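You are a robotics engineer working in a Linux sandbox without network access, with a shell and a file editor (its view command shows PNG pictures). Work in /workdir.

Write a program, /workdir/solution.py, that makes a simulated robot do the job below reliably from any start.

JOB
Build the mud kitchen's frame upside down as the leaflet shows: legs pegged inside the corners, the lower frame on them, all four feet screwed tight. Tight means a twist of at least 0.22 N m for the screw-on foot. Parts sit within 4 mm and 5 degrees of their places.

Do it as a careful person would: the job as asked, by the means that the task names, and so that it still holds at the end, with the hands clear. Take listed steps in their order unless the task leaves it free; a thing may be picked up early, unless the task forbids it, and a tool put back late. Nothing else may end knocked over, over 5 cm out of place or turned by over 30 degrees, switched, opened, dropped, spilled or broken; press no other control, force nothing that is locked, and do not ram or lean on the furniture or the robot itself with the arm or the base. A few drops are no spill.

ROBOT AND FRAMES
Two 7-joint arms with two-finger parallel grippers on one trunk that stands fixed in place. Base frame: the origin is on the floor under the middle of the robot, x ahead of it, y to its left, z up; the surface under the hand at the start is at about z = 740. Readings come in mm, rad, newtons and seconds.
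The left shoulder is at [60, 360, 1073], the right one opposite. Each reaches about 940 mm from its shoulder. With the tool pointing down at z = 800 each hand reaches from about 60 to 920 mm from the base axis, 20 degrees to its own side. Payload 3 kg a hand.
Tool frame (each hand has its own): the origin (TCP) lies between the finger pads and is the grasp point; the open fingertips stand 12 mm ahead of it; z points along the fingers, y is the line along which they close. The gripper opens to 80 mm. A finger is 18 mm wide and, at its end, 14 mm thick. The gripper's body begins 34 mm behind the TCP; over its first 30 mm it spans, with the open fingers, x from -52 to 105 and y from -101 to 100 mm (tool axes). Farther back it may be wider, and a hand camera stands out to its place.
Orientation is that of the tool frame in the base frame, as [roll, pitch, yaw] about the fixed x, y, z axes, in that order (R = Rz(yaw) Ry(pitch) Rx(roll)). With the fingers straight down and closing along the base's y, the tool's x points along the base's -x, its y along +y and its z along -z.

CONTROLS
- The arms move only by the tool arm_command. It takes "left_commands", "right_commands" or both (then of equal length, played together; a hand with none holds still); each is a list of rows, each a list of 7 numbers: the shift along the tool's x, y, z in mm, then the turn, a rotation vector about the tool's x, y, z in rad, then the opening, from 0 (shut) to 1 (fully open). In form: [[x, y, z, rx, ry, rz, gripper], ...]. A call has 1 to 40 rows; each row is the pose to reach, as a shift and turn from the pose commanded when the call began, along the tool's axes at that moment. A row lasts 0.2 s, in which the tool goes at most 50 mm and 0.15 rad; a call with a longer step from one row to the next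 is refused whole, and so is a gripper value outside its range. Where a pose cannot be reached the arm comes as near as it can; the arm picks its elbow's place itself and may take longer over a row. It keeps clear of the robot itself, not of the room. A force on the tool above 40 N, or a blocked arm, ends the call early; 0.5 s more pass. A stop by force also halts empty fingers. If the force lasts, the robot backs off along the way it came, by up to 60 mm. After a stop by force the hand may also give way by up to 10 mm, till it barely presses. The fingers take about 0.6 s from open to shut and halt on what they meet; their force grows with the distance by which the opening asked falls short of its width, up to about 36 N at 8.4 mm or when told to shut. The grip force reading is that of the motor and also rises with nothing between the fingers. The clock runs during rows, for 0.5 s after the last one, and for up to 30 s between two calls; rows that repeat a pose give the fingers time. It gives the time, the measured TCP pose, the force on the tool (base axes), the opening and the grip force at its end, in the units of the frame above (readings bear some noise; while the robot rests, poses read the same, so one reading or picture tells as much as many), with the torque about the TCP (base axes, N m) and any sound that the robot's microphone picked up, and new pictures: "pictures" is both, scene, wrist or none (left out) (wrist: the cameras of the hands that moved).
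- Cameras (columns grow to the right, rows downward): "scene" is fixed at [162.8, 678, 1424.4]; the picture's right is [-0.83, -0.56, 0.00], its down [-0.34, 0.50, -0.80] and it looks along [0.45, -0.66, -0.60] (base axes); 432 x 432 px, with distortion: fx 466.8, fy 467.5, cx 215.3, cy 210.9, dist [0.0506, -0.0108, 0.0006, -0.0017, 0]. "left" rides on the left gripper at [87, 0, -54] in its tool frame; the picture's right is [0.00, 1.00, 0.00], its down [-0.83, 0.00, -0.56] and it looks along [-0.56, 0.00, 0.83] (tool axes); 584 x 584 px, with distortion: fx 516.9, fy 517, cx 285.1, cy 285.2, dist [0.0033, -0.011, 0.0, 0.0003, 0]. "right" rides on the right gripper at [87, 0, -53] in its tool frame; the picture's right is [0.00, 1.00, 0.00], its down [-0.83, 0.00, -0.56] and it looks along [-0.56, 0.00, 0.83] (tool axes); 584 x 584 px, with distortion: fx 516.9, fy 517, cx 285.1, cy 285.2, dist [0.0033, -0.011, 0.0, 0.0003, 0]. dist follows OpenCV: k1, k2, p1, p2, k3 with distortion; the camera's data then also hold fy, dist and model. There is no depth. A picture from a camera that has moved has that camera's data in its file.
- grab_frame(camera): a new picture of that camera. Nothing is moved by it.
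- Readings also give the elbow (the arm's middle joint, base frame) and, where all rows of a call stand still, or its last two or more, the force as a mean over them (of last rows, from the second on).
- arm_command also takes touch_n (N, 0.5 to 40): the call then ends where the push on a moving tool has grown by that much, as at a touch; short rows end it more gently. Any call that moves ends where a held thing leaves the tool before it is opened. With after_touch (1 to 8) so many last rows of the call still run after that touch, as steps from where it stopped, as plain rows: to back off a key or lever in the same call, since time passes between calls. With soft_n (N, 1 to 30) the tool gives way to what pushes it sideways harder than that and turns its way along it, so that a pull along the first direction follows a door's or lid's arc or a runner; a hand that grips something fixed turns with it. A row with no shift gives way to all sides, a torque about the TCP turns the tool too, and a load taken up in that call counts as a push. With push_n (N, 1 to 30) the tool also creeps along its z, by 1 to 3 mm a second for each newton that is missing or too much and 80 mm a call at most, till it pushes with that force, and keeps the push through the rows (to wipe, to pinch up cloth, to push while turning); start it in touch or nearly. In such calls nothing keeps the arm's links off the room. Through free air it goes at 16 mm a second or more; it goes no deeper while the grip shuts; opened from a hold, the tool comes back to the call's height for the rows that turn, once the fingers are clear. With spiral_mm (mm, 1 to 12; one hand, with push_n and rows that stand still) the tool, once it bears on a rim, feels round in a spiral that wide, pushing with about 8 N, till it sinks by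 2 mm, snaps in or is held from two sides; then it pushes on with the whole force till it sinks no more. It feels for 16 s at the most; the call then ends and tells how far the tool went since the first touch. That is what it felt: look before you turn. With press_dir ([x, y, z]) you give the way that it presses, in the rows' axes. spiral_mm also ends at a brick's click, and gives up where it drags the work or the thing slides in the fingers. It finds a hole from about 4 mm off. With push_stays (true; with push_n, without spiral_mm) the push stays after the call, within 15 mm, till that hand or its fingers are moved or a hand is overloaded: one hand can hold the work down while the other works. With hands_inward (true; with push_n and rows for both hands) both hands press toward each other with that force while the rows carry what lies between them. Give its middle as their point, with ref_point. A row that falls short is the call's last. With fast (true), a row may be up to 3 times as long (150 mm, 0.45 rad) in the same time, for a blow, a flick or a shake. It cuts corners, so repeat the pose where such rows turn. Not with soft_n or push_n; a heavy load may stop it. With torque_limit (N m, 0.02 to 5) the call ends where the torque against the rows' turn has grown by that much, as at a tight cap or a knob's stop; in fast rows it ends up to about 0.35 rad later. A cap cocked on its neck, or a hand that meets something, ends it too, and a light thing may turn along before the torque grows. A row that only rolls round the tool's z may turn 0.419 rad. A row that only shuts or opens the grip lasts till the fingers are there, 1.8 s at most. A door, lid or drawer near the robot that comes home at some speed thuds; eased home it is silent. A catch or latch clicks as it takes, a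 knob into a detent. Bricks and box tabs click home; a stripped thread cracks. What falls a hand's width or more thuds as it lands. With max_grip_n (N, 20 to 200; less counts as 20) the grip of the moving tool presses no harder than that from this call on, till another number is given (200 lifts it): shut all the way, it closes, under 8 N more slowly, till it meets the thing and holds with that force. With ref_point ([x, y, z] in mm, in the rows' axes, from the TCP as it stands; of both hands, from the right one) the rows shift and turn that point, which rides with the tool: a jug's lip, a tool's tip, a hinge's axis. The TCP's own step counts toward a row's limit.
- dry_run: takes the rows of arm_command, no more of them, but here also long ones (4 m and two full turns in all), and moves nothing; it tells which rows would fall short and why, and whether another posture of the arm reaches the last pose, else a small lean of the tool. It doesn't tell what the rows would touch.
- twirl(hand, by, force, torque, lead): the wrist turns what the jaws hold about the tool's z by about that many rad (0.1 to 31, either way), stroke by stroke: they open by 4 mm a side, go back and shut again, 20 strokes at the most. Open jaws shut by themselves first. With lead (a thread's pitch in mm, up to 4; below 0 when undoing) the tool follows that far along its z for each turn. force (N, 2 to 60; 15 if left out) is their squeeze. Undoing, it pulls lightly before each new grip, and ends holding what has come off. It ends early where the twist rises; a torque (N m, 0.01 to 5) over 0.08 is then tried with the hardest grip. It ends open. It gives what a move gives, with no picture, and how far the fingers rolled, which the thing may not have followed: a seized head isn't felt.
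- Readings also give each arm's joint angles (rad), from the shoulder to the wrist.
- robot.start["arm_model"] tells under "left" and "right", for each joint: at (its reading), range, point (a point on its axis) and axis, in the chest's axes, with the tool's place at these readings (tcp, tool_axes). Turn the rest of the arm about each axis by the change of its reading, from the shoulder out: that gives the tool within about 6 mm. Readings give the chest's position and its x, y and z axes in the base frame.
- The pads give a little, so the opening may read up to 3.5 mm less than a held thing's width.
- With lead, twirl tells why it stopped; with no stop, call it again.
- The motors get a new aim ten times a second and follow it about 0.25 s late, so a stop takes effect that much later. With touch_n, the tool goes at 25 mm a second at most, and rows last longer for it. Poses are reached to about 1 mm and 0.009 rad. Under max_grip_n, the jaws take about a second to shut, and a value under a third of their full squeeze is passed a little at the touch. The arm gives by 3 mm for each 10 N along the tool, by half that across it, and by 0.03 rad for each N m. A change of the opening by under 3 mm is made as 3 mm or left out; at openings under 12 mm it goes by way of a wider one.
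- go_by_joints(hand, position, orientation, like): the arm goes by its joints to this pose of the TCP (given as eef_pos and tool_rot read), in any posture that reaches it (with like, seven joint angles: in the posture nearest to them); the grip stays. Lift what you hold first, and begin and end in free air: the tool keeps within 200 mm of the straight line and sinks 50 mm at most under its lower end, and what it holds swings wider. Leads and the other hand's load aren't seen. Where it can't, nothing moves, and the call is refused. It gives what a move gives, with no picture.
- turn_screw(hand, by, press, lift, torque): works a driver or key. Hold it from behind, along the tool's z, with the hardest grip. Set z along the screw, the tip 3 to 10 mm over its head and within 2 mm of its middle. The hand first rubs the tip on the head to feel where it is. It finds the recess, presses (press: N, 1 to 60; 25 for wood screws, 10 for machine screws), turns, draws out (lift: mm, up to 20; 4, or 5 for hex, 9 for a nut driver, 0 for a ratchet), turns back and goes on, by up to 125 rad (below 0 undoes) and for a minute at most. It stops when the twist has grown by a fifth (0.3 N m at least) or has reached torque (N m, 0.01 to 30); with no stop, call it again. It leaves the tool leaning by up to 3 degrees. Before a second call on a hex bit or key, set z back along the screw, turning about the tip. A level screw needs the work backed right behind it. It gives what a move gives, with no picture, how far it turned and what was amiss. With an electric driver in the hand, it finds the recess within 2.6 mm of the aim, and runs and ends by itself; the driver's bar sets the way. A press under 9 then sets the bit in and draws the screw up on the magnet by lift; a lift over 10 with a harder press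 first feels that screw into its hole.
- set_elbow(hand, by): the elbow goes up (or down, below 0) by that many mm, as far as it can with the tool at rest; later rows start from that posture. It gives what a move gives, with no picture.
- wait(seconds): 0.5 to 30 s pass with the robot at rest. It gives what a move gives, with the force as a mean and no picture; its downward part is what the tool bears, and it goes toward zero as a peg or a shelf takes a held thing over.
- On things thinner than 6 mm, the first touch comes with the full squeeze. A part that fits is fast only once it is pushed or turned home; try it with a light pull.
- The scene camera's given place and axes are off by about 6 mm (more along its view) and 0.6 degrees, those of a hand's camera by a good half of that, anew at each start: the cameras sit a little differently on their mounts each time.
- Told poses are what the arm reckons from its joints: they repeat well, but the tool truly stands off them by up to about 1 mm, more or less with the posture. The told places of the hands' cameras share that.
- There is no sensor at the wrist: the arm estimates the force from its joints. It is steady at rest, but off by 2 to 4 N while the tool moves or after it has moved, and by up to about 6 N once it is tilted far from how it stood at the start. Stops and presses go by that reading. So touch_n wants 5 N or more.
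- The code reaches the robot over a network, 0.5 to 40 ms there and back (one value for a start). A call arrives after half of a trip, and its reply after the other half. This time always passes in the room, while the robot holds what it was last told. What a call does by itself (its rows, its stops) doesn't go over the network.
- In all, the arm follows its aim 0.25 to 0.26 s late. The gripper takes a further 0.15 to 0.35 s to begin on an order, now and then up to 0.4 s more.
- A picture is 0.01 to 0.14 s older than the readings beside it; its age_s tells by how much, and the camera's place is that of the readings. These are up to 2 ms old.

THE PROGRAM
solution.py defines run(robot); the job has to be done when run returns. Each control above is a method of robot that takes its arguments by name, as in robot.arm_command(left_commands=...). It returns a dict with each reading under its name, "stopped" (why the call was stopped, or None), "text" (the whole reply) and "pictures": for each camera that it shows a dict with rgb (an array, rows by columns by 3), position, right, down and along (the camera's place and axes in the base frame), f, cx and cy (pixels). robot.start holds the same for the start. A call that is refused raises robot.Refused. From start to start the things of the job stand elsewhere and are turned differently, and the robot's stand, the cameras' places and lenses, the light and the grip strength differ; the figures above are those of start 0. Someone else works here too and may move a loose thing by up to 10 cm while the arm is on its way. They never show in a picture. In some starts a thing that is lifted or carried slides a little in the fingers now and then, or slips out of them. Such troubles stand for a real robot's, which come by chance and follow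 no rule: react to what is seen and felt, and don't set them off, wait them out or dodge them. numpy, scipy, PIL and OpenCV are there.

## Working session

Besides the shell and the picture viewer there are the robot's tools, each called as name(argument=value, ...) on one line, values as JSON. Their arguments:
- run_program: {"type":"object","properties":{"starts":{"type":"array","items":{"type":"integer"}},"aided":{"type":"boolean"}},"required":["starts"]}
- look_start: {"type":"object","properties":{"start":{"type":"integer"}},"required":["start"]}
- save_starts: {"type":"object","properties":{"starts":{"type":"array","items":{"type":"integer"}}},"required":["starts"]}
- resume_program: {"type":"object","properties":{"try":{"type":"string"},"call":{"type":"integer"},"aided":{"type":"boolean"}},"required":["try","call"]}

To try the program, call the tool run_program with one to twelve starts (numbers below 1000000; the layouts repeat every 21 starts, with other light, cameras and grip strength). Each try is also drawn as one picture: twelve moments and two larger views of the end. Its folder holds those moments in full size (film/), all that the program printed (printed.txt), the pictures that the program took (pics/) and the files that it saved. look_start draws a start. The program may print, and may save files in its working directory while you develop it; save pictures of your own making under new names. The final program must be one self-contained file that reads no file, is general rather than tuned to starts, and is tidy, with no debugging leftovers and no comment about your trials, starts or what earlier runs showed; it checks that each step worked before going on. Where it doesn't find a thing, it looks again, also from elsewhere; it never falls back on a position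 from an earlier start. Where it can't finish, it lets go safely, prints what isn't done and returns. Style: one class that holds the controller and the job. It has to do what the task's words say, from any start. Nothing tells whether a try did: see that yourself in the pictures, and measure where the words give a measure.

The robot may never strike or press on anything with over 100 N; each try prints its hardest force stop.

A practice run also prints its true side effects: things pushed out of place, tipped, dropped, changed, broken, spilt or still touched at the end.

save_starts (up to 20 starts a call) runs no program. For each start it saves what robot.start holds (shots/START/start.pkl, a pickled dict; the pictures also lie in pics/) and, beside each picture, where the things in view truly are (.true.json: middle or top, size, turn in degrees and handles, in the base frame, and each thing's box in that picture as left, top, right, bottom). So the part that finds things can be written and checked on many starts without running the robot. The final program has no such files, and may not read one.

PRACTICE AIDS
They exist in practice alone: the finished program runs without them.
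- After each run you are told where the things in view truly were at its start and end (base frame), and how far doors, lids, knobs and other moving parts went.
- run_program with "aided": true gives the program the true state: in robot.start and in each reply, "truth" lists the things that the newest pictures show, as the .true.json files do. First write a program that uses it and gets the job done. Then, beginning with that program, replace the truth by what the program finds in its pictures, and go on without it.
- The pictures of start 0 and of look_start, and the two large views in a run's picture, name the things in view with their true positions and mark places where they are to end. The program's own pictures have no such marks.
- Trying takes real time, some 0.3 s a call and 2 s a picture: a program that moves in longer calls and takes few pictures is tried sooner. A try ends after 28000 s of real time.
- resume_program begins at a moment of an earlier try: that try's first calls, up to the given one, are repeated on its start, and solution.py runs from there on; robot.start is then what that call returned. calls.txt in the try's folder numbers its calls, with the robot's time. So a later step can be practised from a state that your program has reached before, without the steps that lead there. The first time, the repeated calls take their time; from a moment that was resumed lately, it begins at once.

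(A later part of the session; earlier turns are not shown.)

```bash
cd /workdir && ls -la && wc -l src/*.py *.py && cat src/00_head.py
```

```text
total 116
drwxr-xr-x  8 agent agent  4096 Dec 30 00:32 .
drwxr-xr-x 22 root  root   4096 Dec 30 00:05 ..
-rw-r--r--  1 agent agent  1972 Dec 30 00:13 base.py
-rw-r--r--  1 agent agent  1371 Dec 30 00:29 dev.py
-rw-r--r--  1 agent agent  2361 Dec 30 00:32 devtail.py
-rw-r--r--  1 agent agent  1062 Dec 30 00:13 ex1.py
-rw-r--r--  1 agent agent  1601 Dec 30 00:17 ex2.py
-rw-r--r--  1 agent agent  3105 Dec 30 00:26 ex3.py
-rw-r--r--  1 agent agent  1182 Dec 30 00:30 ex4.py
-rw-r--r--  1 agent agent   641 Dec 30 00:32 ex5.py
-rw-r--r--  1 agent agent  4231 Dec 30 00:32 exlib.py
-rw-r--r--  1 agent agent   706 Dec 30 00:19 mont.py
drwxr-xr-x  2 agent agent  4096 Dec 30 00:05 pics
drwxr-xr-x  8 agent agent  4096 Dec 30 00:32 runs
-rw-r--r--  1 agent agent   813 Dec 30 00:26 s0.py
drwxr-xr-x 22 agent agent  4096 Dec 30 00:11 shots
-rw-r--r--  1 agent agent 35771 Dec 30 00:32 solution.py
drwxr-xr-x  2 agent agent  4096 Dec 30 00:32 src
drwxr-xr-x  3 agent agent  4096 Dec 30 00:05 start0
drwxr-xr-x  2 agent agent  4096 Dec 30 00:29 tmp
  176 src/00_head.py
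  182 src/10_motion.py
  177 src/20_vision.py
   35 base.py
   26 dev.py
   43 devtail.py
   21 ex1.py
   28 ex2.py
   56 ex3.py
   23 ex4.py
   15 ex5.py
   66 exlib.py
   12 mont.py
    2 s0.py
  661 solution.py
 1523 total
"""Builds the mud kitchen's frame upside down: legs, pegs, long rails, short rails, feet.

Lengths are in mm and angles in rad. A pose is a place p and a rotation matrix R in the base frame.
Parts are found in the hand cameras' pictures by colour, and measured by fitting their edges.
"""
import itertools
from types import SimpleNamespace as Record

import cv2
import numpy as np
from scipy import ndimage
from scipy.spatial.transform import Rotation

HANDS = ('left', 'right')
X, Y, Z = np.eye(3)
DOWN = np.diag([-1.0, 1.0, -1.0])
DEG = np.pi / 180

TABLE = 740.0
FRAME_TOP, FRAME_FLOOR = 66.0, 10.0
SOCKET_X, SOCKET_Y = 148.5, 88.5
LEG_WOOD, LEG_TIP, LEG_HOLE = 170.0, 199.0, 30.0
PEG_HEAD, PEG_SHAFT = 27.3, 56.0
FOOT_HEIGHT = 20.3
RAIL_HALF = {'long rail': SOCKET_X + 15, 'short rail': SOCKET_Y + 15}

UPPER_ARM, FOREARM, FOREARM_BEND, WRIST_OFFSET, HAND_LENGTH = 326.6, 392.8, 0.2116, 88.0, 207.0


def turn(vector):
    return Rotation.from_rotvec(vector).as_matrix()


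def turn_of(R):
    return Rotation.from_matrix(R).as_rotvec()


def unit(v):
    return v / np.maximum(np.linalg.norm(v, axis=-1, keepdims=True), 1e-9)


def wrap(angle, period=2 * np.pi):
    return (angle + period / 2) % period - period / 2


def heading(v):
    return np.arctan2(v[1], v[0])


def aim(yaw, tilt=0.0):
    """The tool pointing down, turned by yaw, with its tip swung by tilt away from its camera."""
    return turn(Z * yaw) @ turn(-Y * tilt) @ DOWN


def prism(outline, low, high, axis=2, smooth=False):
    """A convex solid: a counter-clockwise outline drawn out along an axis."""
    outline = np.asarray(outline, float)
    count = len(outline)
    corners = np.vstack([np.c_[outline, np.full(count, end)] for end in (low, high)])
    along = np.roll(outline, -1, 0) - outline
    normals = np.vstack([unit(np.c_[along[:, 1], -along[:, 0], np.zeros(count)]), -Z, Z])
    corners, normals = np.roll(corners, axis + 1, 1), np.roll(normals, axis + 1, 1)
    return Record(corners=corners, normals=normals, offsets=(corners @ normals.T).max(0), smooth=smooth)


def box(xs, ys, zs):
    (x0, x1), (y0, y1) = sorted(xs), sorted(ys)
    return prism([(x0, y0), (x1, y0), (x1, y1), (x0, y1)], *sorted(zs))


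def rod(radius, low, high, axis=2, sides=16):
    angles = (np.arange(sides) + 0.5) * 2 * np.pi / sides
    outline = np.c_[np.cos(angles), np.sin(angles)] * radius / (np.cos(np.pi / sides) if sides < 16 else 0.99)
    return prism(outline, low, high, axis, smooth=sides >= 16)


def depth_in(solids, points):
    """How deep each point lies in the solids; below zero outside them."""
    return np.max([(s.offsets - points @ s.normals.T).min(-1) for s in solids], 0)


def blocks_of(solids):
    """The solids' bounding blocks. A block is 5 rows: its three axes, its middle and its half sizes."""
    bounds = [(s.corners.min(0), s.corners.max(0)) for s in solids]
    return np.array([np.vstack([np.eye(3), (low + high) / 2, (high - low) / 2]) for low, high in bounds])


def blocks_at(blocks, p, R):
    """The blocks carried to one pose or to many."""
    moved = blocks[:, :4] @ np.swapaxes(R, -1, -2)[..., None, :, :]
    moved[..., 3, :] += p[..., None, :]
    return np.concatenate([moved, np.broadcast_to(blocks[:, 4:], moved[..., :1, :].shape)], -2)


def gaps(moving, fixed, far=60.0):
    """For each set of moving blocks, how near it comes to the fixed ones; below zero if they overlap."""
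    offset = fixed[:, 3] - moving[:, :, None, 3]
    spans = [(np.abs(b[..., :3, :]) * b[..., 4, :, None]).sum(-2) for b in (moving, fixed)]
    i, j, k = np.nonzero((np.abs(offset) - spans[0][:, :, None] - spans[1]).max(-1) < far)
    a, b = moving[i, j], fixed[k]
    crossed = np.cross(a[:, :3, None], b[:, None, :3]).reshape(-1, 9, 3)
    axes = np.concatenate([a[:, :3], b[:, :3], unit(crossed)], 1)
    extent = sum((np.abs(axes @ c[:, :3].transpose(0, 2, 1)) * c[:, None, 4]).sum(2) for c in (a, b))
    apart = np.abs((axes * offset[i, j, k][:, None]).sum(2)) - extent
    apart[np.linalg.norm(axes, axis=2) < 0.5] = -np.inf
    result = np.full(len(moving), far)
    np.minimum.at(result, i, apart.max(1))
    return result


def shape(solids, holes=(), step=5.0):
    """The solids with sample points on their outer edges and on the rims of their holes."""
    samples = []
    for solid in solids:
        count = len(solid.corners) // 2
        for i in range(count):
            j = (i + 1) % count
            edges = [(i, j, i, count), (count + i, count + j, i, count + 1)]
            if not solid.smooth:
                edges.append((j, count + j, i, j))
            for a, b, first, second in edges:
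                a, b = solid.corners[a], solid.corners[b]
                pieces = max(2, round(np.linalg.norm(b - a) / step))
                for t in (np.arange(pieces) + 0.5) / pieces:
                    samples.append([a + t * (b - a), unit(b - a), solid.normals[first], solid.normals[second]])
    samples = np.array(samples)
    points, _, first, second = samples.transpose(1, 0, 2)
    covered = [depth_in(solids, points + 0.4 * first * a + 0.4 * second * b) > 0 for a, b in ((1, -1), (-1, 1))]
    samples = list(samples[~np.any(covered, 0)])
    for centre, normal, radius in holes:
        across = np.roll(normal, 1)
        for angle in np.arange(12) * np.pi / 6:
            spoke = turn(normal * angle) @ across
            samples.append([centre + radius * spoke, np.cross(normal, spoke), normal, normal])
    return Record(solids=solids, holes=holes, samples=np.array(samples), blocks=blocks_of(solids),
                  corners=np.vstack([s.corners for s in solids]))


def part_shapes():
    signs = list(itertools.product((1, -1), repeat=2))
    walls = (FRAME_FLOOR, FRAME_TOP)
    frame = [box((-180, 180), (-120, 120), (0, FRAME_FLOOR)), box((-8, 8), (-104, 104), walls)]
    for s in (1, -1):
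        frame += [box((-180, 180), (104 * s, 120 * s), walls), box((164 * s, 180 * s), (-104, 104), walls)]
    for s, t in signs:
        frame += [box((119 * s, 164 * s), (59 * t, 73 * t), walls), box((119 * s, 133 * s), (73 * t, 104 * t), walls)]
    peg_holes = [(np.array([180 * s, SOCKET_Y * t, FRAME_FLOOR + LEG_HOLE]), X * s, 4.8) for s, t in signs]
    shapes = {
        'frame': shape(frame, peg_holes, step=8.0),
        'leg': shape([box((-15, 15), (-15, 15), (0, LEG_WOOD)), rod(4, LEG_WOOD, LEG_TIP)],
                     [(np.array([15 * s, 0, LEG_HOLE]), X * s, 4.8) for s in (1, -1)], step=4.0),
        'peg': shape([rod(10.8, -PEG_HEAD, 0, axis=0, sides=8), rod(4, 0, PEG_SHAFT - 4, axis=0),
                      rod(2, PEG_SHAFT - 0.5, PEG_SHAFT, axis=0)], step=2.5),
        'foot': shape([rod(16.9, 0, 14, sides=24), rod(15.1, 14, FOOT_HEIGHT, sides=24)]),
    }
    for kind, tongue in (('long rail', (-9, 0)), ('short rail', (0, 9))):
        half = RAIL_HALF[kind]
        solids = [box((31 - half, half - 31), (-15, 15), (-9, 9))]
        solids += [box((s * (half - 31), s * half), (-15, 15), tongue) for s in (1, -1)]
        holes = [(np.array([s * (half - 15), 0, z]), Z * t, 4.8) for s in (1, -1) for z, t in zip(tongue, (-1, 1))]
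        shapes[kind] = shape(solids, holes, step=4.0)
    return shapes


def hand_solids(opening):
    """The two fingers and then the rest of the hand, in the tool frame."""
    half = opening / 2
    solids = [box((-9.5, 9.5), (s * half, s * (half + 15)), (-10, 12)) for s in (1, -1)]
    solids += [box((-11, 11), (s * half, s * (half + 27)), (-34, -10)) for s in (1, -1)]
    return solids + [box((-24, 24), (-101, 101), (-100, -34)), box((-53, -24), (-21, 21), (-85, -41)),
                     box((24, 100), (-17, 17), (-100, -47)), box((100, 113), (-17, 17), (-85, -53)),
                     box((-48, 48), (-92, 92), (-140, -100)), box((-50, 50), (-50, 50), (-300, -140))]


SHAPES = part_shapes()
```

```bash
cd /workdir && cat src/10_motion.py src/20_vision.py
```

```text
class Builder:
    """The controller and the job."""

    def __init__(self, robot):
        self.robot = robot
        self.now = robot.start
        self.arms = robot.start['arm_model']
        self.chest = np.array(robot.start['chest position'], float)
        self.opening = {hand: self.width(hand) for hand in HANDS}
        self.mount = {hand: np.zeros(6) for hand in HANDS}
        self.held = {hand: None for hand in HANDS}
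        self.parts = []
        self.surroundings = np.zeros((0, 5, 3))

    # ---------------------------------------------------------------- readings and plain moves

    def tool(self, hand):
        return (np.array(self.now[hand + '_eef_pos'], float),
                Rotation.from_euler('xyz', self.now[hand + '_tool_rot']).as_matrix())

    def width(self, hand):
        return float(self.now[hand + '_grip_width'])

    def force(self, hand):
        return np.array(self.now[hand + '_contact_force'], float)

    def take(self, reply):
        """Keeps a reply's readings, and lets what the hands hold ride along."""
        self.now = reply
        for hand, part in self.held.items():
            if part is not None:
                p, R = self.tool(hand)
                part.p, part.R = p + R @ part.in_hand[0], R @ part.in_hand[1]
        return reply['stopped']

    def rows(self, hand, places, turns):
        p, R = self.tool(hand)
        opening = np.full(len(places), np.clip(self.opening[hand] / 80, 0, 1))
        return np.c_[(places - p) @ R, turn_of(R.T @ turns), opening].tolist()

    def follow(self, hand, places, turns, **options):
        """Runs through the poses, one a row. Returns why the arm stopped early, if it did."""
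        while len(places):
            swing = np.linalg.norm(turn_of(self.tool(hand)[1].T @ turns[:40]), axis=1)
            count = int(np.argmax(np.r_[swing, np.inf] > 2.9))
            rows = self.rows(hand, places[:count], turns[:count])
            stopped = self.take(self.robot.arm_command(**{hand + '_commands': rows}, **options))
            if stopped:
                return stopped
            places, turns = places[count:], turns[count:]
        return None

    @staticmethod
    def line(start, end, step=42.0, spin=0.0):
        """Poses from start to end, at most step apart; spin is the part of the turn that is about the vertical."""
        (p0, R0), (p1, R1) = start, end
        rest = turn_of(R0.T @ turn(-Z * spin) @ R1)
        count = int(max(np.linalg.norm(p1 - p0) / step, (np.linalg.norm(rest) + abs(spin)) / 0.135)) + 1
        t = np.arange(1, count + 1)[:, None] / count
        return p0 + t * (p1 - p0), turn(t * spin * Z) @ R0 @ turn(t * rest)

    def move(self, hand, p, R=None, step=42.0, **options):
        here = self.tool(hand)
        return self.follow(hand, *self.line(here, (p, here[1] if R is None else R), step), **options)

    def shift(self, hand, by, step=42.0, **options):
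        return self.move(hand, self.tool(hand)[0] + by, step=step, **options)

    def set_jaws(self, hand, opening, **options):
        self.opening[hand] = opening
        return self.shift(hand, np.zeros(3), **options)

    # ---------------------------------------------------------------- reach and room

    def posture(self, hand, p, R):
        """The elbow-up posture at one pose or many. Its slack, in mm, is below zero where the arm can't do it."""
        arm = self.arms[hand]
        shoulder = np.array(arm['point'][0]) + self.chest
        z = R[..., 2]
        flange = p - HAND_LENGTH * z
        forearm = (flange - shoulder) * (1, 1, 0)
        for _ in range(8):
            out = unit(forearm - z * (forearm * z).sum(-1, keepdims=True))
            wrist = flange - WRIST_OFFSET * out
            span = np.linalg.norm(wrist - shoulder, axis=-1, keepdims=True)
            ahead = (wrist - shoulder) / span
            above = unit(Z - ahead * ahead[..., 2:])
            length = span.clip(200, UPPER_ARM + FOREARM)
            lift = np.arccos(np.clip((UPPER_ARM ** 2 + length ** 2 - FOREARM ** 2) / (2 * UPPER_ARM * length), -1, 1))
            elbow = shoulder + UPPER_ARM * (ahead * np.cos(lift) + above * np.sin(lift))
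            dip = np.arcsin(UPPER_ARM * np.sin(lift) / FOREARM) - FOREARM_BEND
            forearm = ahead * np.cos(dip) - above * np.sin(dip)
        bend = np.arccos(np.clip((forearm * z).sum(-1), -1, 1))
        sense = -1 if hand == 'left' else 1
        low, high = arm['range'][6]
        roll = sense * np.arctan2((out * R[..., 1]).sum(-1), -(out * R[..., 0]).sum(-1))
        roll = wrap(roll - (low + high) / 2) + (low + high) / 2
        slack = np.min([UPPER_ARM + FOREARM - 8 - span[..., 0], span[..., 0] - 290, 300 * (bend - 0.25),
                        300 * (roll - low - 0.12), 300 * (high - 0.12 - roll),
                        300 * ((unit(out * (1, 1, 0)) * ahead).sum(-1) - 0.2)], 0)
        return Record(slack=slack, twist=sense * roll, elbow=elbow, wrist=wrist, flange=flange, out=out,
                      azimuth=np.arctan2(out[..., 1], out[..., 0]))

    def arm_blocks(self, hand, places, turns, opening):
        """The blocks that hand, wrist and forearm fill at these poses."""
        posture = self.posture(hand, places, turns)
        blocks = [blocks_at(blocks_of(hand_solids(opening)), places, turns)]
        for a, b, extra in ((posture.wrist, posture.flange, 15), (posture.elbow, posture.wrist, 30)):
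            along = unit(b - a)
            side = unit(np.cross(along, Z + 1e-3))
            half = np.tile([np.linalg.norm(b - a, axis=1).max() / 2 + extra, 75, 56], (len(places), 1))
            blocks.append(np.stack([along, side, np.cross(along, side), (a + b) / 2 - extra * along, half], 1)[:, None])
        return np.concatenate(blocks, 1)

    def obstacles(self, without=(), parts=None):
        blocks = [blocks_at(SHAPES[part.kind].blocks, part.p, part.R) for part in (parts or self.parts)
                  if not any(part is other for other in without)]
        return np.concatenate(blocks + [self.surroundings])

    def room(self, hand, places, turns):
        """How clear the arm and its load stay of all else at each of these poses."""
        other = self.other(hand)
        fixed = self.obstacles(without=[self.held[hand]])
        p, R = self.tool(other)
        fixed = np.concatenate([fixed, self.arm_blocks(other, p[None], R[None], self.width(other))[0]])
        moving = self.arm_blocks(hand, places, turns, max(self.width(hand), self.opening[hand]))
        part = self.held[hand]
        if part is not None:
            load = blocks_at(SHAPES[part.kind].blocks, places + turns @ part.in_hand[0], turns @ part.in_hand[1])
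            moving = np.concatenate([moving, load], 1)
        return np.minimum(gaps(moving, fixed), self.headroom(moving))

    @staticmethod
    def headroom(blocks):
        """How far each set of blocks stays above the table."""
        return (blocks[..., 3, 2] - (np.abs(blocks[..., :3, 2]) * blocks[..., 4, :]).sum(-1)).min(-1) - TABLE

    @staticmethod
    def other(hand):
        return HANDS[1 - HANDS.index(hand)]

    def route(self, hand, goal, margin=22.0):
        """The poses of a low, clear way from here to the goal, or None."""
        start = self.tool(hand)
        ends = np.array([start[0], goal[0]]), np.array([start[1], goal[1]])
        room_at_ends = self.room(hand, *ends)
        slack = min(0, self.posture(hand, *ends).slack.min()) - 4
        hub = np.array([500, 250 if hand == 'left' else -250, 0])
        low = max(start[0][2], goal[0][2])
        heights = np.arange(low, max(low + 1, 1220), 30)
        for via, height in [(False, None)] + [(via, h) for via in (False, True) for h in heights]:
            stops = [start, goal]
            if height is not None:
                stops[1:1] = [(np.r_[p[:2], height], R) for p, R in stops]
            if via:
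                stops[2:2] = [(hub + height * Z, start[1]), (hub + height * Z, goal[1])]
            pieces = [self.line(a, b, 12.0, self.spin(hand, a, b)) for a, b in zip(stops, stops[1:])]
            places, turns = (np.concatenate(x) for x in zip(*pieces))
            needed = [room - 1 + 0.25 * np.linalg.norm(places - end, axis=1) for room, end in zip(room_at_ends, ends[0])]
            if self.posture(hand, places, turns).slack.min() > slack and np.all(
                    self.room(hand, places, turns) > np.minimum(margin, np.min(needed, 0))):
                pieces = [self.line(a, b, spin=self.spin(hand, a, b)) for a, b in zip(stops, stops[1:])]
                return [np.concatenate(x) for x in zip(*pieces)]
        return None

    def spin(self, hand, start, end):
        """The turn about the vertical from start to end, the way round that the wrist allows."""
        a, b = self.posture(hand, *start), self.posture(hand, *end)
        expected = b.azimuth - a.azimuth - (b.twist - a.twist)
        return expected + wrap(heading(end[1][:, 1]) - heading(start[1][:, 1]) - expected)

    def travel(self, hand, p, R):
        """Goes through free air to the pose. Tells whether it got there."""
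        way = self.route(hand, (p, R))
        if way is None or self.follow(hand, *way):
            return False
        here, facing = self.tool(hand)
        return np.linalg.norm(here - p) < 10 and np.linalg.norm(turn_of(facing.T @ R)) < 0.06

    def look(self, hand):
        return self.make_view(hand, self.robot.grab_frame(camera=hand)['pictures'][hand])

    # ---------------------------------------------------------------- pictures and edge fitting

    def make_view(self, hand, picture):
        rgb = np.ascontiguousarray(picture['rgb'][:, :, :3])
        axes = np.array([picture['right'], picture['down'], picture['along']], float).T
        left, _, right = np.linalg.svd(axes)
        lens = np.array([picture['f'], picture.get('fy', picture['f']), picture['cx'], picture['cy']], float)
        return Record(hand=hand, rgb=rgb, image=cv2.GaussianBlur(rgb.astype(np.float32), (0, 0), 0.6),
                      told_p=np.array(picture['position'], float), told_R=left @ right, lens=lens,
                      dist=np.array(picture.get('dist', np.zeros(5)), float), offset=np.zeros(6),
                      hands={h: (*self.tool(h), self.width(h)) for h in HANDS}, colours=None)

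    def camera(self, view):
        """The camera's pose, corrected by what is known of its mount."""
        fix = self.mount[view.hand] + view.offset
        return view.told_p + view.told_R @ fix[:3], view.told_R @ turn(fix[3:])

    def project(self, view, points):
        """Pixels and depths of points."""
        p, R = self.camera(view)
        local = (points - p) @ R
        depth = local[..., 2]
        xy = np.clip(local[..., :2] / np.maximum(depth, 1.0)[..., None], -2, 2)
        x, y = xy[..., 0], xy[..., 1]
        k1, k2, p1, p2, _ = view.dist
        r2 = np.minimum(x * x + y * y, 1.0)
        gain = 1 + k1 * r2 + k2 * r2 * r2
        bent = np.stack([x * gain + 2 * p1 * x * y + p2 * (r2 + 2 * x * x),
                         y * gain + p1 * (r2 + 2 * y * y) + 2 * p2 * x * y], -1)
        return bent * view.lens[:2] + view.lens[2:], depth

    def in_picture(self, view, pixels, depth, border=3):
        rows, columns = view.rgb.shape[:2]
        return (depth > 25) & np.all((pixels > border) & (pixels < np.array([columns, rows]) - 1 - border), -1)

    @staticmethod
    def behind(solids, p, R, points, eye, margin):
        """Which points the solids at this pose, grown by margin, hide from the eye."""
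        points, eye = (points - p) @ R, (eye - p) @ R
        hidden = np.zeros(len(points), bool)
        for solid in solids:
            start = points @ solid.normals.T - solid.offsets - margin
            rate = eye @ solid.normals.T - solid.offsets - margin - start
            cross = -start / np.where(np.abs(rate) < 1e-9, 1e-9, rate)
            enter = np.where(rate <= -1e-9, cross, 0).max(1).clip(0)
            hidden |= enter < np.where(rate > -1e-9, cross, 1).min(1).clip(max=1)
        return hidden

    def hidden(self, view, points, part=None, others=None):
        """Which points are hidden by the hands, by other parts or by their own part."""
        eye = self.camera(view)[0]
        hidden = np.zeros(len(points), bool)
        if not len(points):
            return hidden
        for hand, (p, R, width) in view.hands.items():
            solids = hand_solids(width - 3)
            hidden |= self.behind(solids[:4] if hand == view.hand else solids, p, R, points, eye, 2.0)
        for other in self.parts if others is None else others:
            if other is not part:
                hidden |= self.behind(SHAPES[other.kind].solids, other.p, other.R, points, eye, 0.7)
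        if part is not None:
            hidden |= self.behind(SHAPES[part.kind].solids, part.p, part.R, points, eye, -0.15)
        return hidden

    def visible_edges(self, view, part, others=None):
        """Points on the part's edges that the view shows, with the edges' directions."""
        model = SHAPES[part.kind]
        eye = (self.camera(view)[0] - part.p) @ part.R
        points, tangents, first, second = model.samples.transpose(1, 0, 2)
        sight = unit(eye - points)
        facing = np.maximum((sight * first).sum(1), (sight * second).sum(1)) > 0.05
        points, tangents = [points[facing]], [tangents[facing]]
        for solid in model.solids:
            if solid.smooth:
                low, high = (half.mean(0) for half in np.split(solid.corners, 2))
                axis, radius = solid.normals[-1], solid.offsets[0] - low @ solid.normals[0] + 0.03
                towards = eye - low - axis * ((eye - low) @ axis)
                lean = min(0.9, radius / np.linalg.norm(towards))
                line = low + (high - low) * np.linspace(0.1, 0.9, int(np.linalg.norm(high - low) / 2.5))[:, None]
                for side in (1, -1):
                    spoke = unit(towards) * lean + side * np.sqrt(1 - lean ** 2) * np.cross(axis, unit(towards))
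                    points.append(line + radius * spoke)
                    tangents.append(np.tile(axis, (len(line), 1)))
        points, tangents = np.vstack(points), np.vstack(tangents)
        world = points @ part.R.T + part.p
        shown = self.in_picture(view, *self.project(view, world), border=6)
        shown[shown] = ~self.hidden(view, world[shown], part, others)
        return points[shown], tangents[shown]

    def match_edges(self, view, part, reach, others=None):
        """Looks across each modelled edge, up to reach pixels, for the edge in the picture."""
        points, tangents = self.visible_edges(view, part, others)
        world = points @ part.R.T + part.p
        pixels = self.project(view, world)[0]
        along = unit(self.project(view, world + tangents @ part.R.T * 0.5)[0] - pixels)
        across = along[:, ::-1] * (1, -1)
        steps = np.arange(-np.ceil(reach) - 1.5, np.ceil(reach) + 1.6, 0.5)
        if not len(points):
            return Record(view=view, part=part, points=points, across=across, target=pixels, weight=np.zeros(0))
        profile = 0
        for shift in (-1, 0, 1):
            where = (pixels + shift * along)[:, None] + across[:, None] * steps[:, None]
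            profile += cv2.remap(view.image, where.astype(np.float32), None, cv2.INTER_LINEAR,
                                 borderMode=cv2.BORDER_REPLICATE) / 3
        change = profile[:, 2:] - profile[:, :-2]
        level = profile[:, 1:-1].mean(2, keepdims=True)
        tint = change - change.mean(2, keepdims=True)
        slope = np.sqrt((change ** 2).mean(2) + 4 * (tint ** 2).mean(2)) * np.sqrt(128 / (level[..., 0] + 20))
        middle = slope[:, 1:-1]
        peak = (middle >= slope[:, :-2]) & (middle > slope[:, 2:])
        best = (peak * np.sqrt(middle) * np.exp(-0.5 * (steps[2:-2] / reach) ** 2 / 0.6)).argmax(1)
        row = np.arange(len(points))
        before, top, after = slope[row, best], slope[row, best + 1], slope[row, best + 2]
        offset = steps[best + 2] + 0.25 * ((before - after) / np.minimum(before - 2 * top + after, -1e-3)).clip(-2, 2)
        weight = peak[row, best] * np.clip((top - 3) / 12, 0, 1)
        return Record(view=view, part=part, points=points, across=across,
                      target=pixels + across * offset[:, None], weight=weight)

    def edge_errors(self, match):
        world = match.points @ match.part.R.T + match.part.p
        return world, ((self.project(match.view, world)[0] - match.target) * match.across).sum(1)

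    def fit(self, parts, views, spreads, reaches=(6, 3, 2), others=None, cameras=False):
        """Moves the parts until their edges lie on those in the views, and rates each part's fit.

        A spread tells how far its part may stray from where it is now: three shifts and three turns
        in base axes, or their covariance. With cameras, the cameras' mounts are fitted too.
        """
        blocks = [np.diag(np.square(s)) if np.ndim(s) == 1 else s for s in spreads]
        if cameras:
            blocks += [np.diag(np.square([3, 3, 3, 0.005, 0.005, 0.005]))] * 2
            blocks += [np.diag(np.square([0.4, 0.4, 0.4, 0.0004, 0.0004, 0.0004]))] * len(views)
        size = 6 * len(blocks)
        prior = np.zeros((size, size))
        for i, block in enumerate(blocks):
            prior[6 * i:6 * i + 6, 6 * i:6 * i + 6] = np.linalg.inv(block)
        state = np.zeros((len(blocks), 6))
        if cameras:
            state[len(parts):] = [self.mount[h] for h in HANDS] + [v.offset for v in views]
        for reach in reaches:
            matches = [(i, k, self.match_edges(view, part, reach, others))
                       for i, part in enumerate(parts) for k, view in enumerate(views)]
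            for scale in (0.6, 0.4, 0.3, 0.25):
                normal, gradient = prior.copy(), prior @ state.ravel()
                for i, k, match in matches:
                    if len(match.points) < 4:
                        continue
                    world, error = self.edge_errors(match)
                    eye, R = self.camera(match.view)
                    local = (world - eye) @ R
                    pull = match.across * match.view.lens[:2] / local[:, 2:]
                    pull = np.c_[pull, -(pull * local[:, :2]).sum(1) / local[:, 2]]
                    jacobian = np.c_[pull @ R.T, np.cross(world - match.part.p, pull @ R.T)]
                    used = [i]
                    if cameras:
                        by_camera = -np.c_[pull, np.cross(local, pull)]
                        jacobian = np.c_[jacobian, by_camera, by_camera]
                        used += [len(parts) + HANDS.index(match.view.hand), len(parts) + 2 + k]
                    weight = match.weight / (1 + (error / (scale * reach)) ** 2) ** 2
                    index = (6 * np.array(used)[:, None] + np.arange(6)).ravel()
                    normal[np.ix_(index, index)] += jacobian.T @ (jacobian * weight[:, None])
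                    gradient[index] += jacobian.T @ (weight * error)
                step = -np.linalg.solve(normal, gradient).reshape(-1, 6)
                state += step
                for part, move in zip(parts, step):
                    part.p, part.R = part.p + move[:3], turn(move[3:]) @ part.R
                if cameras:
                    self.mount = dict(zip(HANDS, state[len(parts):].copy()))
                    for view, offset in zip(views, state[len(parts) + 2:].copy()):
                        view.offset = offset
        covariance = np.linalg.inv(normal)
        for i, part in enumerate(parts):
            own = [match for j, _, match in matches if j == i]
            good = np.concatenate([(np.abs(self.edge_errors(m)[1]) < 1.2) & (m.weight > 0.1) for m in own])
            part.support, part.quality = int(good.sum()), good.sum() / max(len(good), 1)
            part.doubt = np.sqrt(np.diag(covariance))[6 * i:6 * i + 6]
```

```bash
cd /workdir && cat devtail.py exlib.py s0.py dev.py ex5.py
```

```text
import pickle, time, copy
np.set_printoptions(precision=2,suppress=True,linewidth=170)
class Spy:
    def __init__(s,robot):
        s.r=robot; s.start=robot.start; s.n=0; s.verbose=True; s.t0=time.time()
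    def __getattr__(s,name):
        f=getattr(s.r,name)
        def call(**k):
            s.n+=1
            r=f(**k)
            if name not in('grab_frame','dry_run') and s.verbose:
                h=k.get('hand') or ('left' if 'left_commands' in k else 'right')
                opts={a:b for a,b in k.items() if not a.endswith('commands')}
                extra={a:b for a,b in r.items() if not a.startswith(('left_','right_','chest','left joints','right joints')) and a not in('text','pictures','truth','stopped','clock')}
                print(f"   #{s.n} {r['clock']:.0f}s {name[:5]} {h[0]} n{len(k.get(h+'_commands',[]))} p{r[h+'_eef_pos']} F{r[h+'_contact_force']} T{r[h+'_ft_torque']} w{r[h+'_grip_width']}",opts or '',(r['stopped'] or '')[:70],{a[:45]:b for a,b in extra.items() if not a.startswith('stopped')} or '')
            return r
        return call
class Dev(Builder):
    def __init__(s,robot,state=None):
        s.k=0
        if state:
            vars(s).update(pickle.load(open(state,'rb'))); s.robot=Spy(robot); s.now=robot.start; s.robot.n=s.calls
        else: super().__init__(Spy(robot))
    def look(s,hand):
        v=super().look(hand)
        s.k+=1
        rec=dict(vars(v)); rec['image']=None; rec['rgb']=cv2.imencode('.png',v.rgb)[1]
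        pickle.dump((rec,[dict(vars(p)) for p in s.parts],s.mount),open(f'v{s.robot.n:04d}.pkl','wb'))
        return v
    def state(s,name):
        s.calls=s.robot.n; pickle.dump({k:v for k,v in vars(s).items() if k not in('robot','now')},open(f's_{name}.pkl','wb')); print('STATE',name,'call',s.robot.n)
def from_truth(t):
    n=t['name'];c=np.array(t['centre']);R=turn(Z*t['yaw']*DEG)
    if 'frame' in n: return Record(kind='frame',p=c-33*Z,R=R)
    if 'leg' in n: return Record(kind='leg',p=c-99*Z,R=R)
    if 'foot' in n: return Record(kind='foot',p=c-10*Z,R=R)
    if 'rail' in n: return Record(kind=n.split()[0]+' rail',p=c,R=R)
    R=turn(Z*(-np.pi/2 if c[1]>0 else np.pi/2))
    return Record(kind='peg',p=c-R[:,0]*13.5,R=R)
def look_pose(target,dist,R):
    along=R@np.array([-.5618,0,.8273]); c=np.array(target,float)-dist*along
    return c-R@np.array([87,0,-54.]),R
FLAT=[5,5,.1,.001,.001,.1]
def setup(robot):
    b=Dev(robot)
    b.parts=[Record(kind=k,p=np.array(p),R=turn(Z*y)) for k,p,y in P0]
    b.mount={h:np.array(m) for h,m in M0.items()}
    return b
def hold(b,h,part):
    p,R=b.tool(h); part.in_hand=((part.p-p)@R,R.T@part.R); b.held[h]=part
def tool_for(part,p,R):
    T=R@part.in_hand[1].T; return p-T@part.in_hand[0],T
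def carry(b,h,poses,step,**k):
    part=b.held[h]; stops=[b.tool(h)]+[tool_for(part,*q) for q in poses]
    pcs=[b.line(a,c,step) for a,c in zip(stops,stops[1:])]
    return b.follow(h,*(np.concatenate(x) for x in zip(*pcs)),**k)
def leg_in(b,h,leg,sx,sy,gyaw,err=(0,0),diag=(1,1)):
    fr=b.parts[0]
    b.opening[h]=52
    R=aim(heading(leg.R[:,0])+gyaw)
    print(b.travel(h,leg.p+260*Z,R))
    v=b.look(h); p0=leg.p.copy(); b.fit([leg],[v],[FLAT]); print('leg',leg.p-p0,leg.quality,leg.support)
    R=aim(heading(leg.R[:,0])+gyaw)
    b.move(h,leg.p+215*Z,R); b.move(h,leg.p+168*Z,R,step=20)
    b.set_jaws(h,0)
    hold(b,h,leg)
    b.shift(h,40*Z,step=20)
    v=b.look(h); old=leg.in_hand
    b.fit([leg],[v],[[2,2,2,.02,.02,.02]],reaches=(8,4,2)); hold(b,h,leg); print('in hand',old[0],leg.in_hand[0],turn_of(leg.in_hand[1]@old[1].T)/DEG,leg.quality)
    def sc(k):
        s=b.posture(h,*tool_for(leg,fr.p+fr.R@[SOCKET_X*sx,SOCKET_Y*sy,FRAME_TOP],fr.R@turn(Z*np.pi*k))); return min(s.slack,40)-abs(s.twist)
    k=max((0,1),key=sc); d=np.array([*diag,0.])
    def at(lean,inset,z):
        T=fr.R@turn(np.cross(Z,d)*lean*DEG)
        corner=fr.p+fr.R@([SOCKET_X*sx+err[0],SOCKET_Y*sy+err[1],FRAME_TOP+z]+d*(15.5-inset))
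        return corner-T@d*15,T@turn(Z*np.pi*k)
    def rel(): 
        q=((leg.p+leg.R@turn(Z*np.pi*k)@d*15)-fr.p)@fr.R-[SOCKET_X*sx,SOCKET_Y*sy,FRAME_TOP]-d*15.5; print('  corner',q,fr.R.T@leg.R[:,2]/DEG); return q
    print(b.travel(h,*tool_for(leg,*at(7,3,22))))
    v=b.look(h); p0=fr.p.copy(); b.fit([fr],[v],[[2,2,.5,.002,.002,.02]],reaches=(4,2,2)); print('frame',fr.p-p0,fr.quality,fr.support)
    carry(b,h,[at(7,3,3)],20); rel()
    carry(b,h,[at(7,3,-7)],1.5,touch_n=5); z=rel()[2]
    carry(b,h,[at(7,-1.2,z),at(6,-1.2,z-2),at(3.5,-1,z-5),at(0,0,z-11)],4); rel()
    carry(b,h,[at(0,.5,-59)],5,touch_n=8); z=rel()[2]
    b.held[h]=None; b.set_jaws(h,50); b.shift(h,70*Z)
    v=b.look(h); b.fit([leg,fr],[v],[[2,2,2,.02,.02,.02],[2,2,.5,.002,.002,.02]])
    loc=(leg.p-fr.p)@fr.R-[SOCKET_X*sx,SOCKET_Y*sy,FRAME_FLOOR]; print(' seen',loc,wrap(heading(leg.R[:,0])-heading(fr.R[:,0]),np.pi)/DEG,fr.R.T@leg.R[:,2]/DEG)
def peg_in(b,h,peg,sx,sy,tilt=15,err=(0,0)):
    fr=b.parts[0]; b.opening[h]=44
    def grasp(): return peg.p-16*peg.R[:,0]+4.5*Z,aim(heading(peg.R[:,0]),tilt*DEG)
    p,R=grasp(); print(b.travel(h,p+90*Z,R))
    v=b.look(h); p0=peg.p.copy(); b.fit([peg],[v],[FLAT]); print('peg',peg.p-p0,peg.quality,peg.support)
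    p,R=grasp(); b.move(h,p+30*Z,R); b.move(h,p,R,step=15); b.set_jaws(h,0); hold(b,h,peg); b.shift(h,30*Z,step=20)
    v=b.look(h); old=peg.in_hand
    b.fit([peg],[v],[[2,2,2,.03,.03,.03]],reaches=(8,4,2)); hold(b,h,peg); print('in hand',old[0],peg.in_hand[0],turn_of(peg.in_hand[1]@old[1].T)/DEG,peg.quality,peg.doubt*[1,1,1,57,57,57])
    def at(gap): return fr.p+fr.R@[(180+gap)*sx,SOCKET_Y*sy+err[0],40+err[1]],fr.R@turn(Z*(np.pi if sx>0 else 0))
    def rel(): q=(peg.p-fr.p)@fr.R-[180*sx,SOCKET_Y*sy,40]; print('  peg at',q); return q
    print(b.travel(h,*tool_for(peg,*at(75))))
    v=b.look(h); p0=fr.p.copy(); b.fit([fr],[v],[[2,2,.5,.002,.002,.02]],reaches=(4,2,2)); print('frame',fr.p-p0,fr.quality,fr.support)
    carry(b,h,[at(60)],20); rel(); b.look(h)
    for g in (48,36,24,12):
        st=carry(b,h,[at(g)],3,touch_n=8); rel()
        if st: break
    b.held[h]=None; b.set_jaws(h,40); b.shift(h,fr.R[:,0]*sx*40); b.look(h); b.set_jaws(h,0)
    b.move(h,fr.p+fr.R@[(180+27+12+18)*sx,SOCKET_Y*sy,49])
    b.move(h,fr.p+fr.R@[(180+27+12-4)*sx,SOCKET_Y*sy,49],step=2,touch_n=6); print('pusher',(b.tool(h)[0]-fr.p)@fr.R)
    b.opening[h]=60; b.shift(h,fr.R[:,0]*sx*25); b.shift(h,70*Z)
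    v=b.look(h); p0=fr.p.copy(); peg.p,peg.R=at(1); b.fit([fr,peg],[v],[[2,2,.5,.002,.002,.02],[5,5,2,.03,.03,.03]],reaches=(10,6,4,2,2)); print('frame',fr.p-p0,fr.quality,peg.quality); rel()
P0=[('frame', [685.3, -171.9, 740.0], -1.3906), ('leg', [697.2, 97.5, 740.2], -0.302), ('peg', [472.0, 86.9, 750.8], -1.3855), ('leg', [781.7, -468.4, 740.2], -1.124), ('peg', [475.9, -428.6, 750.7], 1.5646), ('leg', [510.6, -527.4, 740.0], -2.8708), ('peg', [500.4, -328.3, 750.7], 1.6017), ('leg', [544.4, 367.1, 740.1], -0.1737), ('peg', [535.1, 128.8, 750.8], -1.5116), ('long rail', [638.4, 277.1, 748.6], 0.0026), ('short rail', [536.4, 216.1, 748.9], -3.061), ('long rail', [595.1, -587.7, 749.0], 0.0014), ('short rail', [582.6, -674.0, 749.0], 0.0362), ('foot', [784.8, 143.2, 740.4], -0.9545), ('foot', [656.1, -491.3, 740.0], 2.462), ('foot', [487.0, -232.1, 740.7], -2.5308)]
M0={'left': [2.6444, -1.6894, 2.042, 0.0035, -0.0014, 0.0029], 'right': [-0.2781, 0.0687, -2.2203, 0.0033, 0.0074, -0.0021]}
import glob,pickle,json,numpy as np,cv2,sys,time
np.set_printoptions(precision=2,suppress=True,linewidth=160)
def draw(J,view,parts,scale=2,others=None,reach=2):
    im=cv2.resize(view.rgb[:,:,::-1],None,fx=scale,fy=scale,interpolation=cv2.INTER_CUBIC)
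    for part in parts:
        m=J.match_edges(view,part,reach,others)
        if not len(m.points): continue
        w,e=J.edge_errors(m); px=J.project(view,w)[0]
        for q,ee,ww in zip(px,e,m.weight):
            c=(255,0,0) if ww<.1 else (0,255,0) if abs(ee)<.6 else (0,255,255) if abs(ee)<1.2 else (0,0,255)
            q=((q+.5)*scale-.5)*16
            cv2.circle(im,(int(q[0]),int(q[1])),int(14*max(1,scale*.6)),c,-1,cv2.LINE_AA,4)
    return im
def grid(ims,out,cols=3):
    ims=list(ims)
    while len(ims)%cols: ims.append(np.zeros_like(ims[0]))
    cv2.imwrite(out,np.vstack([np.hstack(ims[i:i+cols]) for i in range(0,len(ims),cols)]))
def load_src(): 
    return ''.join(open(f).read() for f in sorted(glob.glob('/workdir/src/*.py')))
def offline(start=0):
    return Builder(Record(start=pickle.load(open(f'/workdir/shots/{start}/start.pkl','rb'))))
def load_view(j,path):
    rec,parts,mount=pickle.load(open(path,'rb'))
    v=Record(**rec); v.rgb=cv2.imdecode(v.rgb,1); v.image=cv2.GaussianBlur(v.rgb.astype(np.float32),(0,0),.6)
    j.parts=[Record(**p) for p in parts]; j.mount=mount
    return v
def run(robot):
    b=setup(robot)
    leg_in(b,'left',b.parts[1],-1,1,0,(0,0),(1,-1))
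    leg_in(b,'left',b.parts[7],-1,-1,np.pi/2,(1,-1),(1,1))
    b.travel('left',np.array([450,400,1100.]),DOWN)
    leg_in(b,'right',b.parts[3],1,1,np.pi/2,(0,0),(-1,-1))
    leg_in(b,'right',b.parts[5],1,-1,np.pi,(-1,1),(1,1))
    b.state('legs')
    peg_in(b,'right',b.parts[4],1,-1)
    peg_in(b,'right',b.parts[6],1,1,err=(1,0))
    b.travel('right',np.array([450,-400,1100.]),DOWN)
    peg_in(b,'left',b.parts[2],-1,-1,err=(0,-1))
    peg_in(b,'left',b.parts[8],-1,1,err=(0,1))
    b.travel('left',np.array([450,400,1100.]),DOWN)
    b.state('pegs')
```

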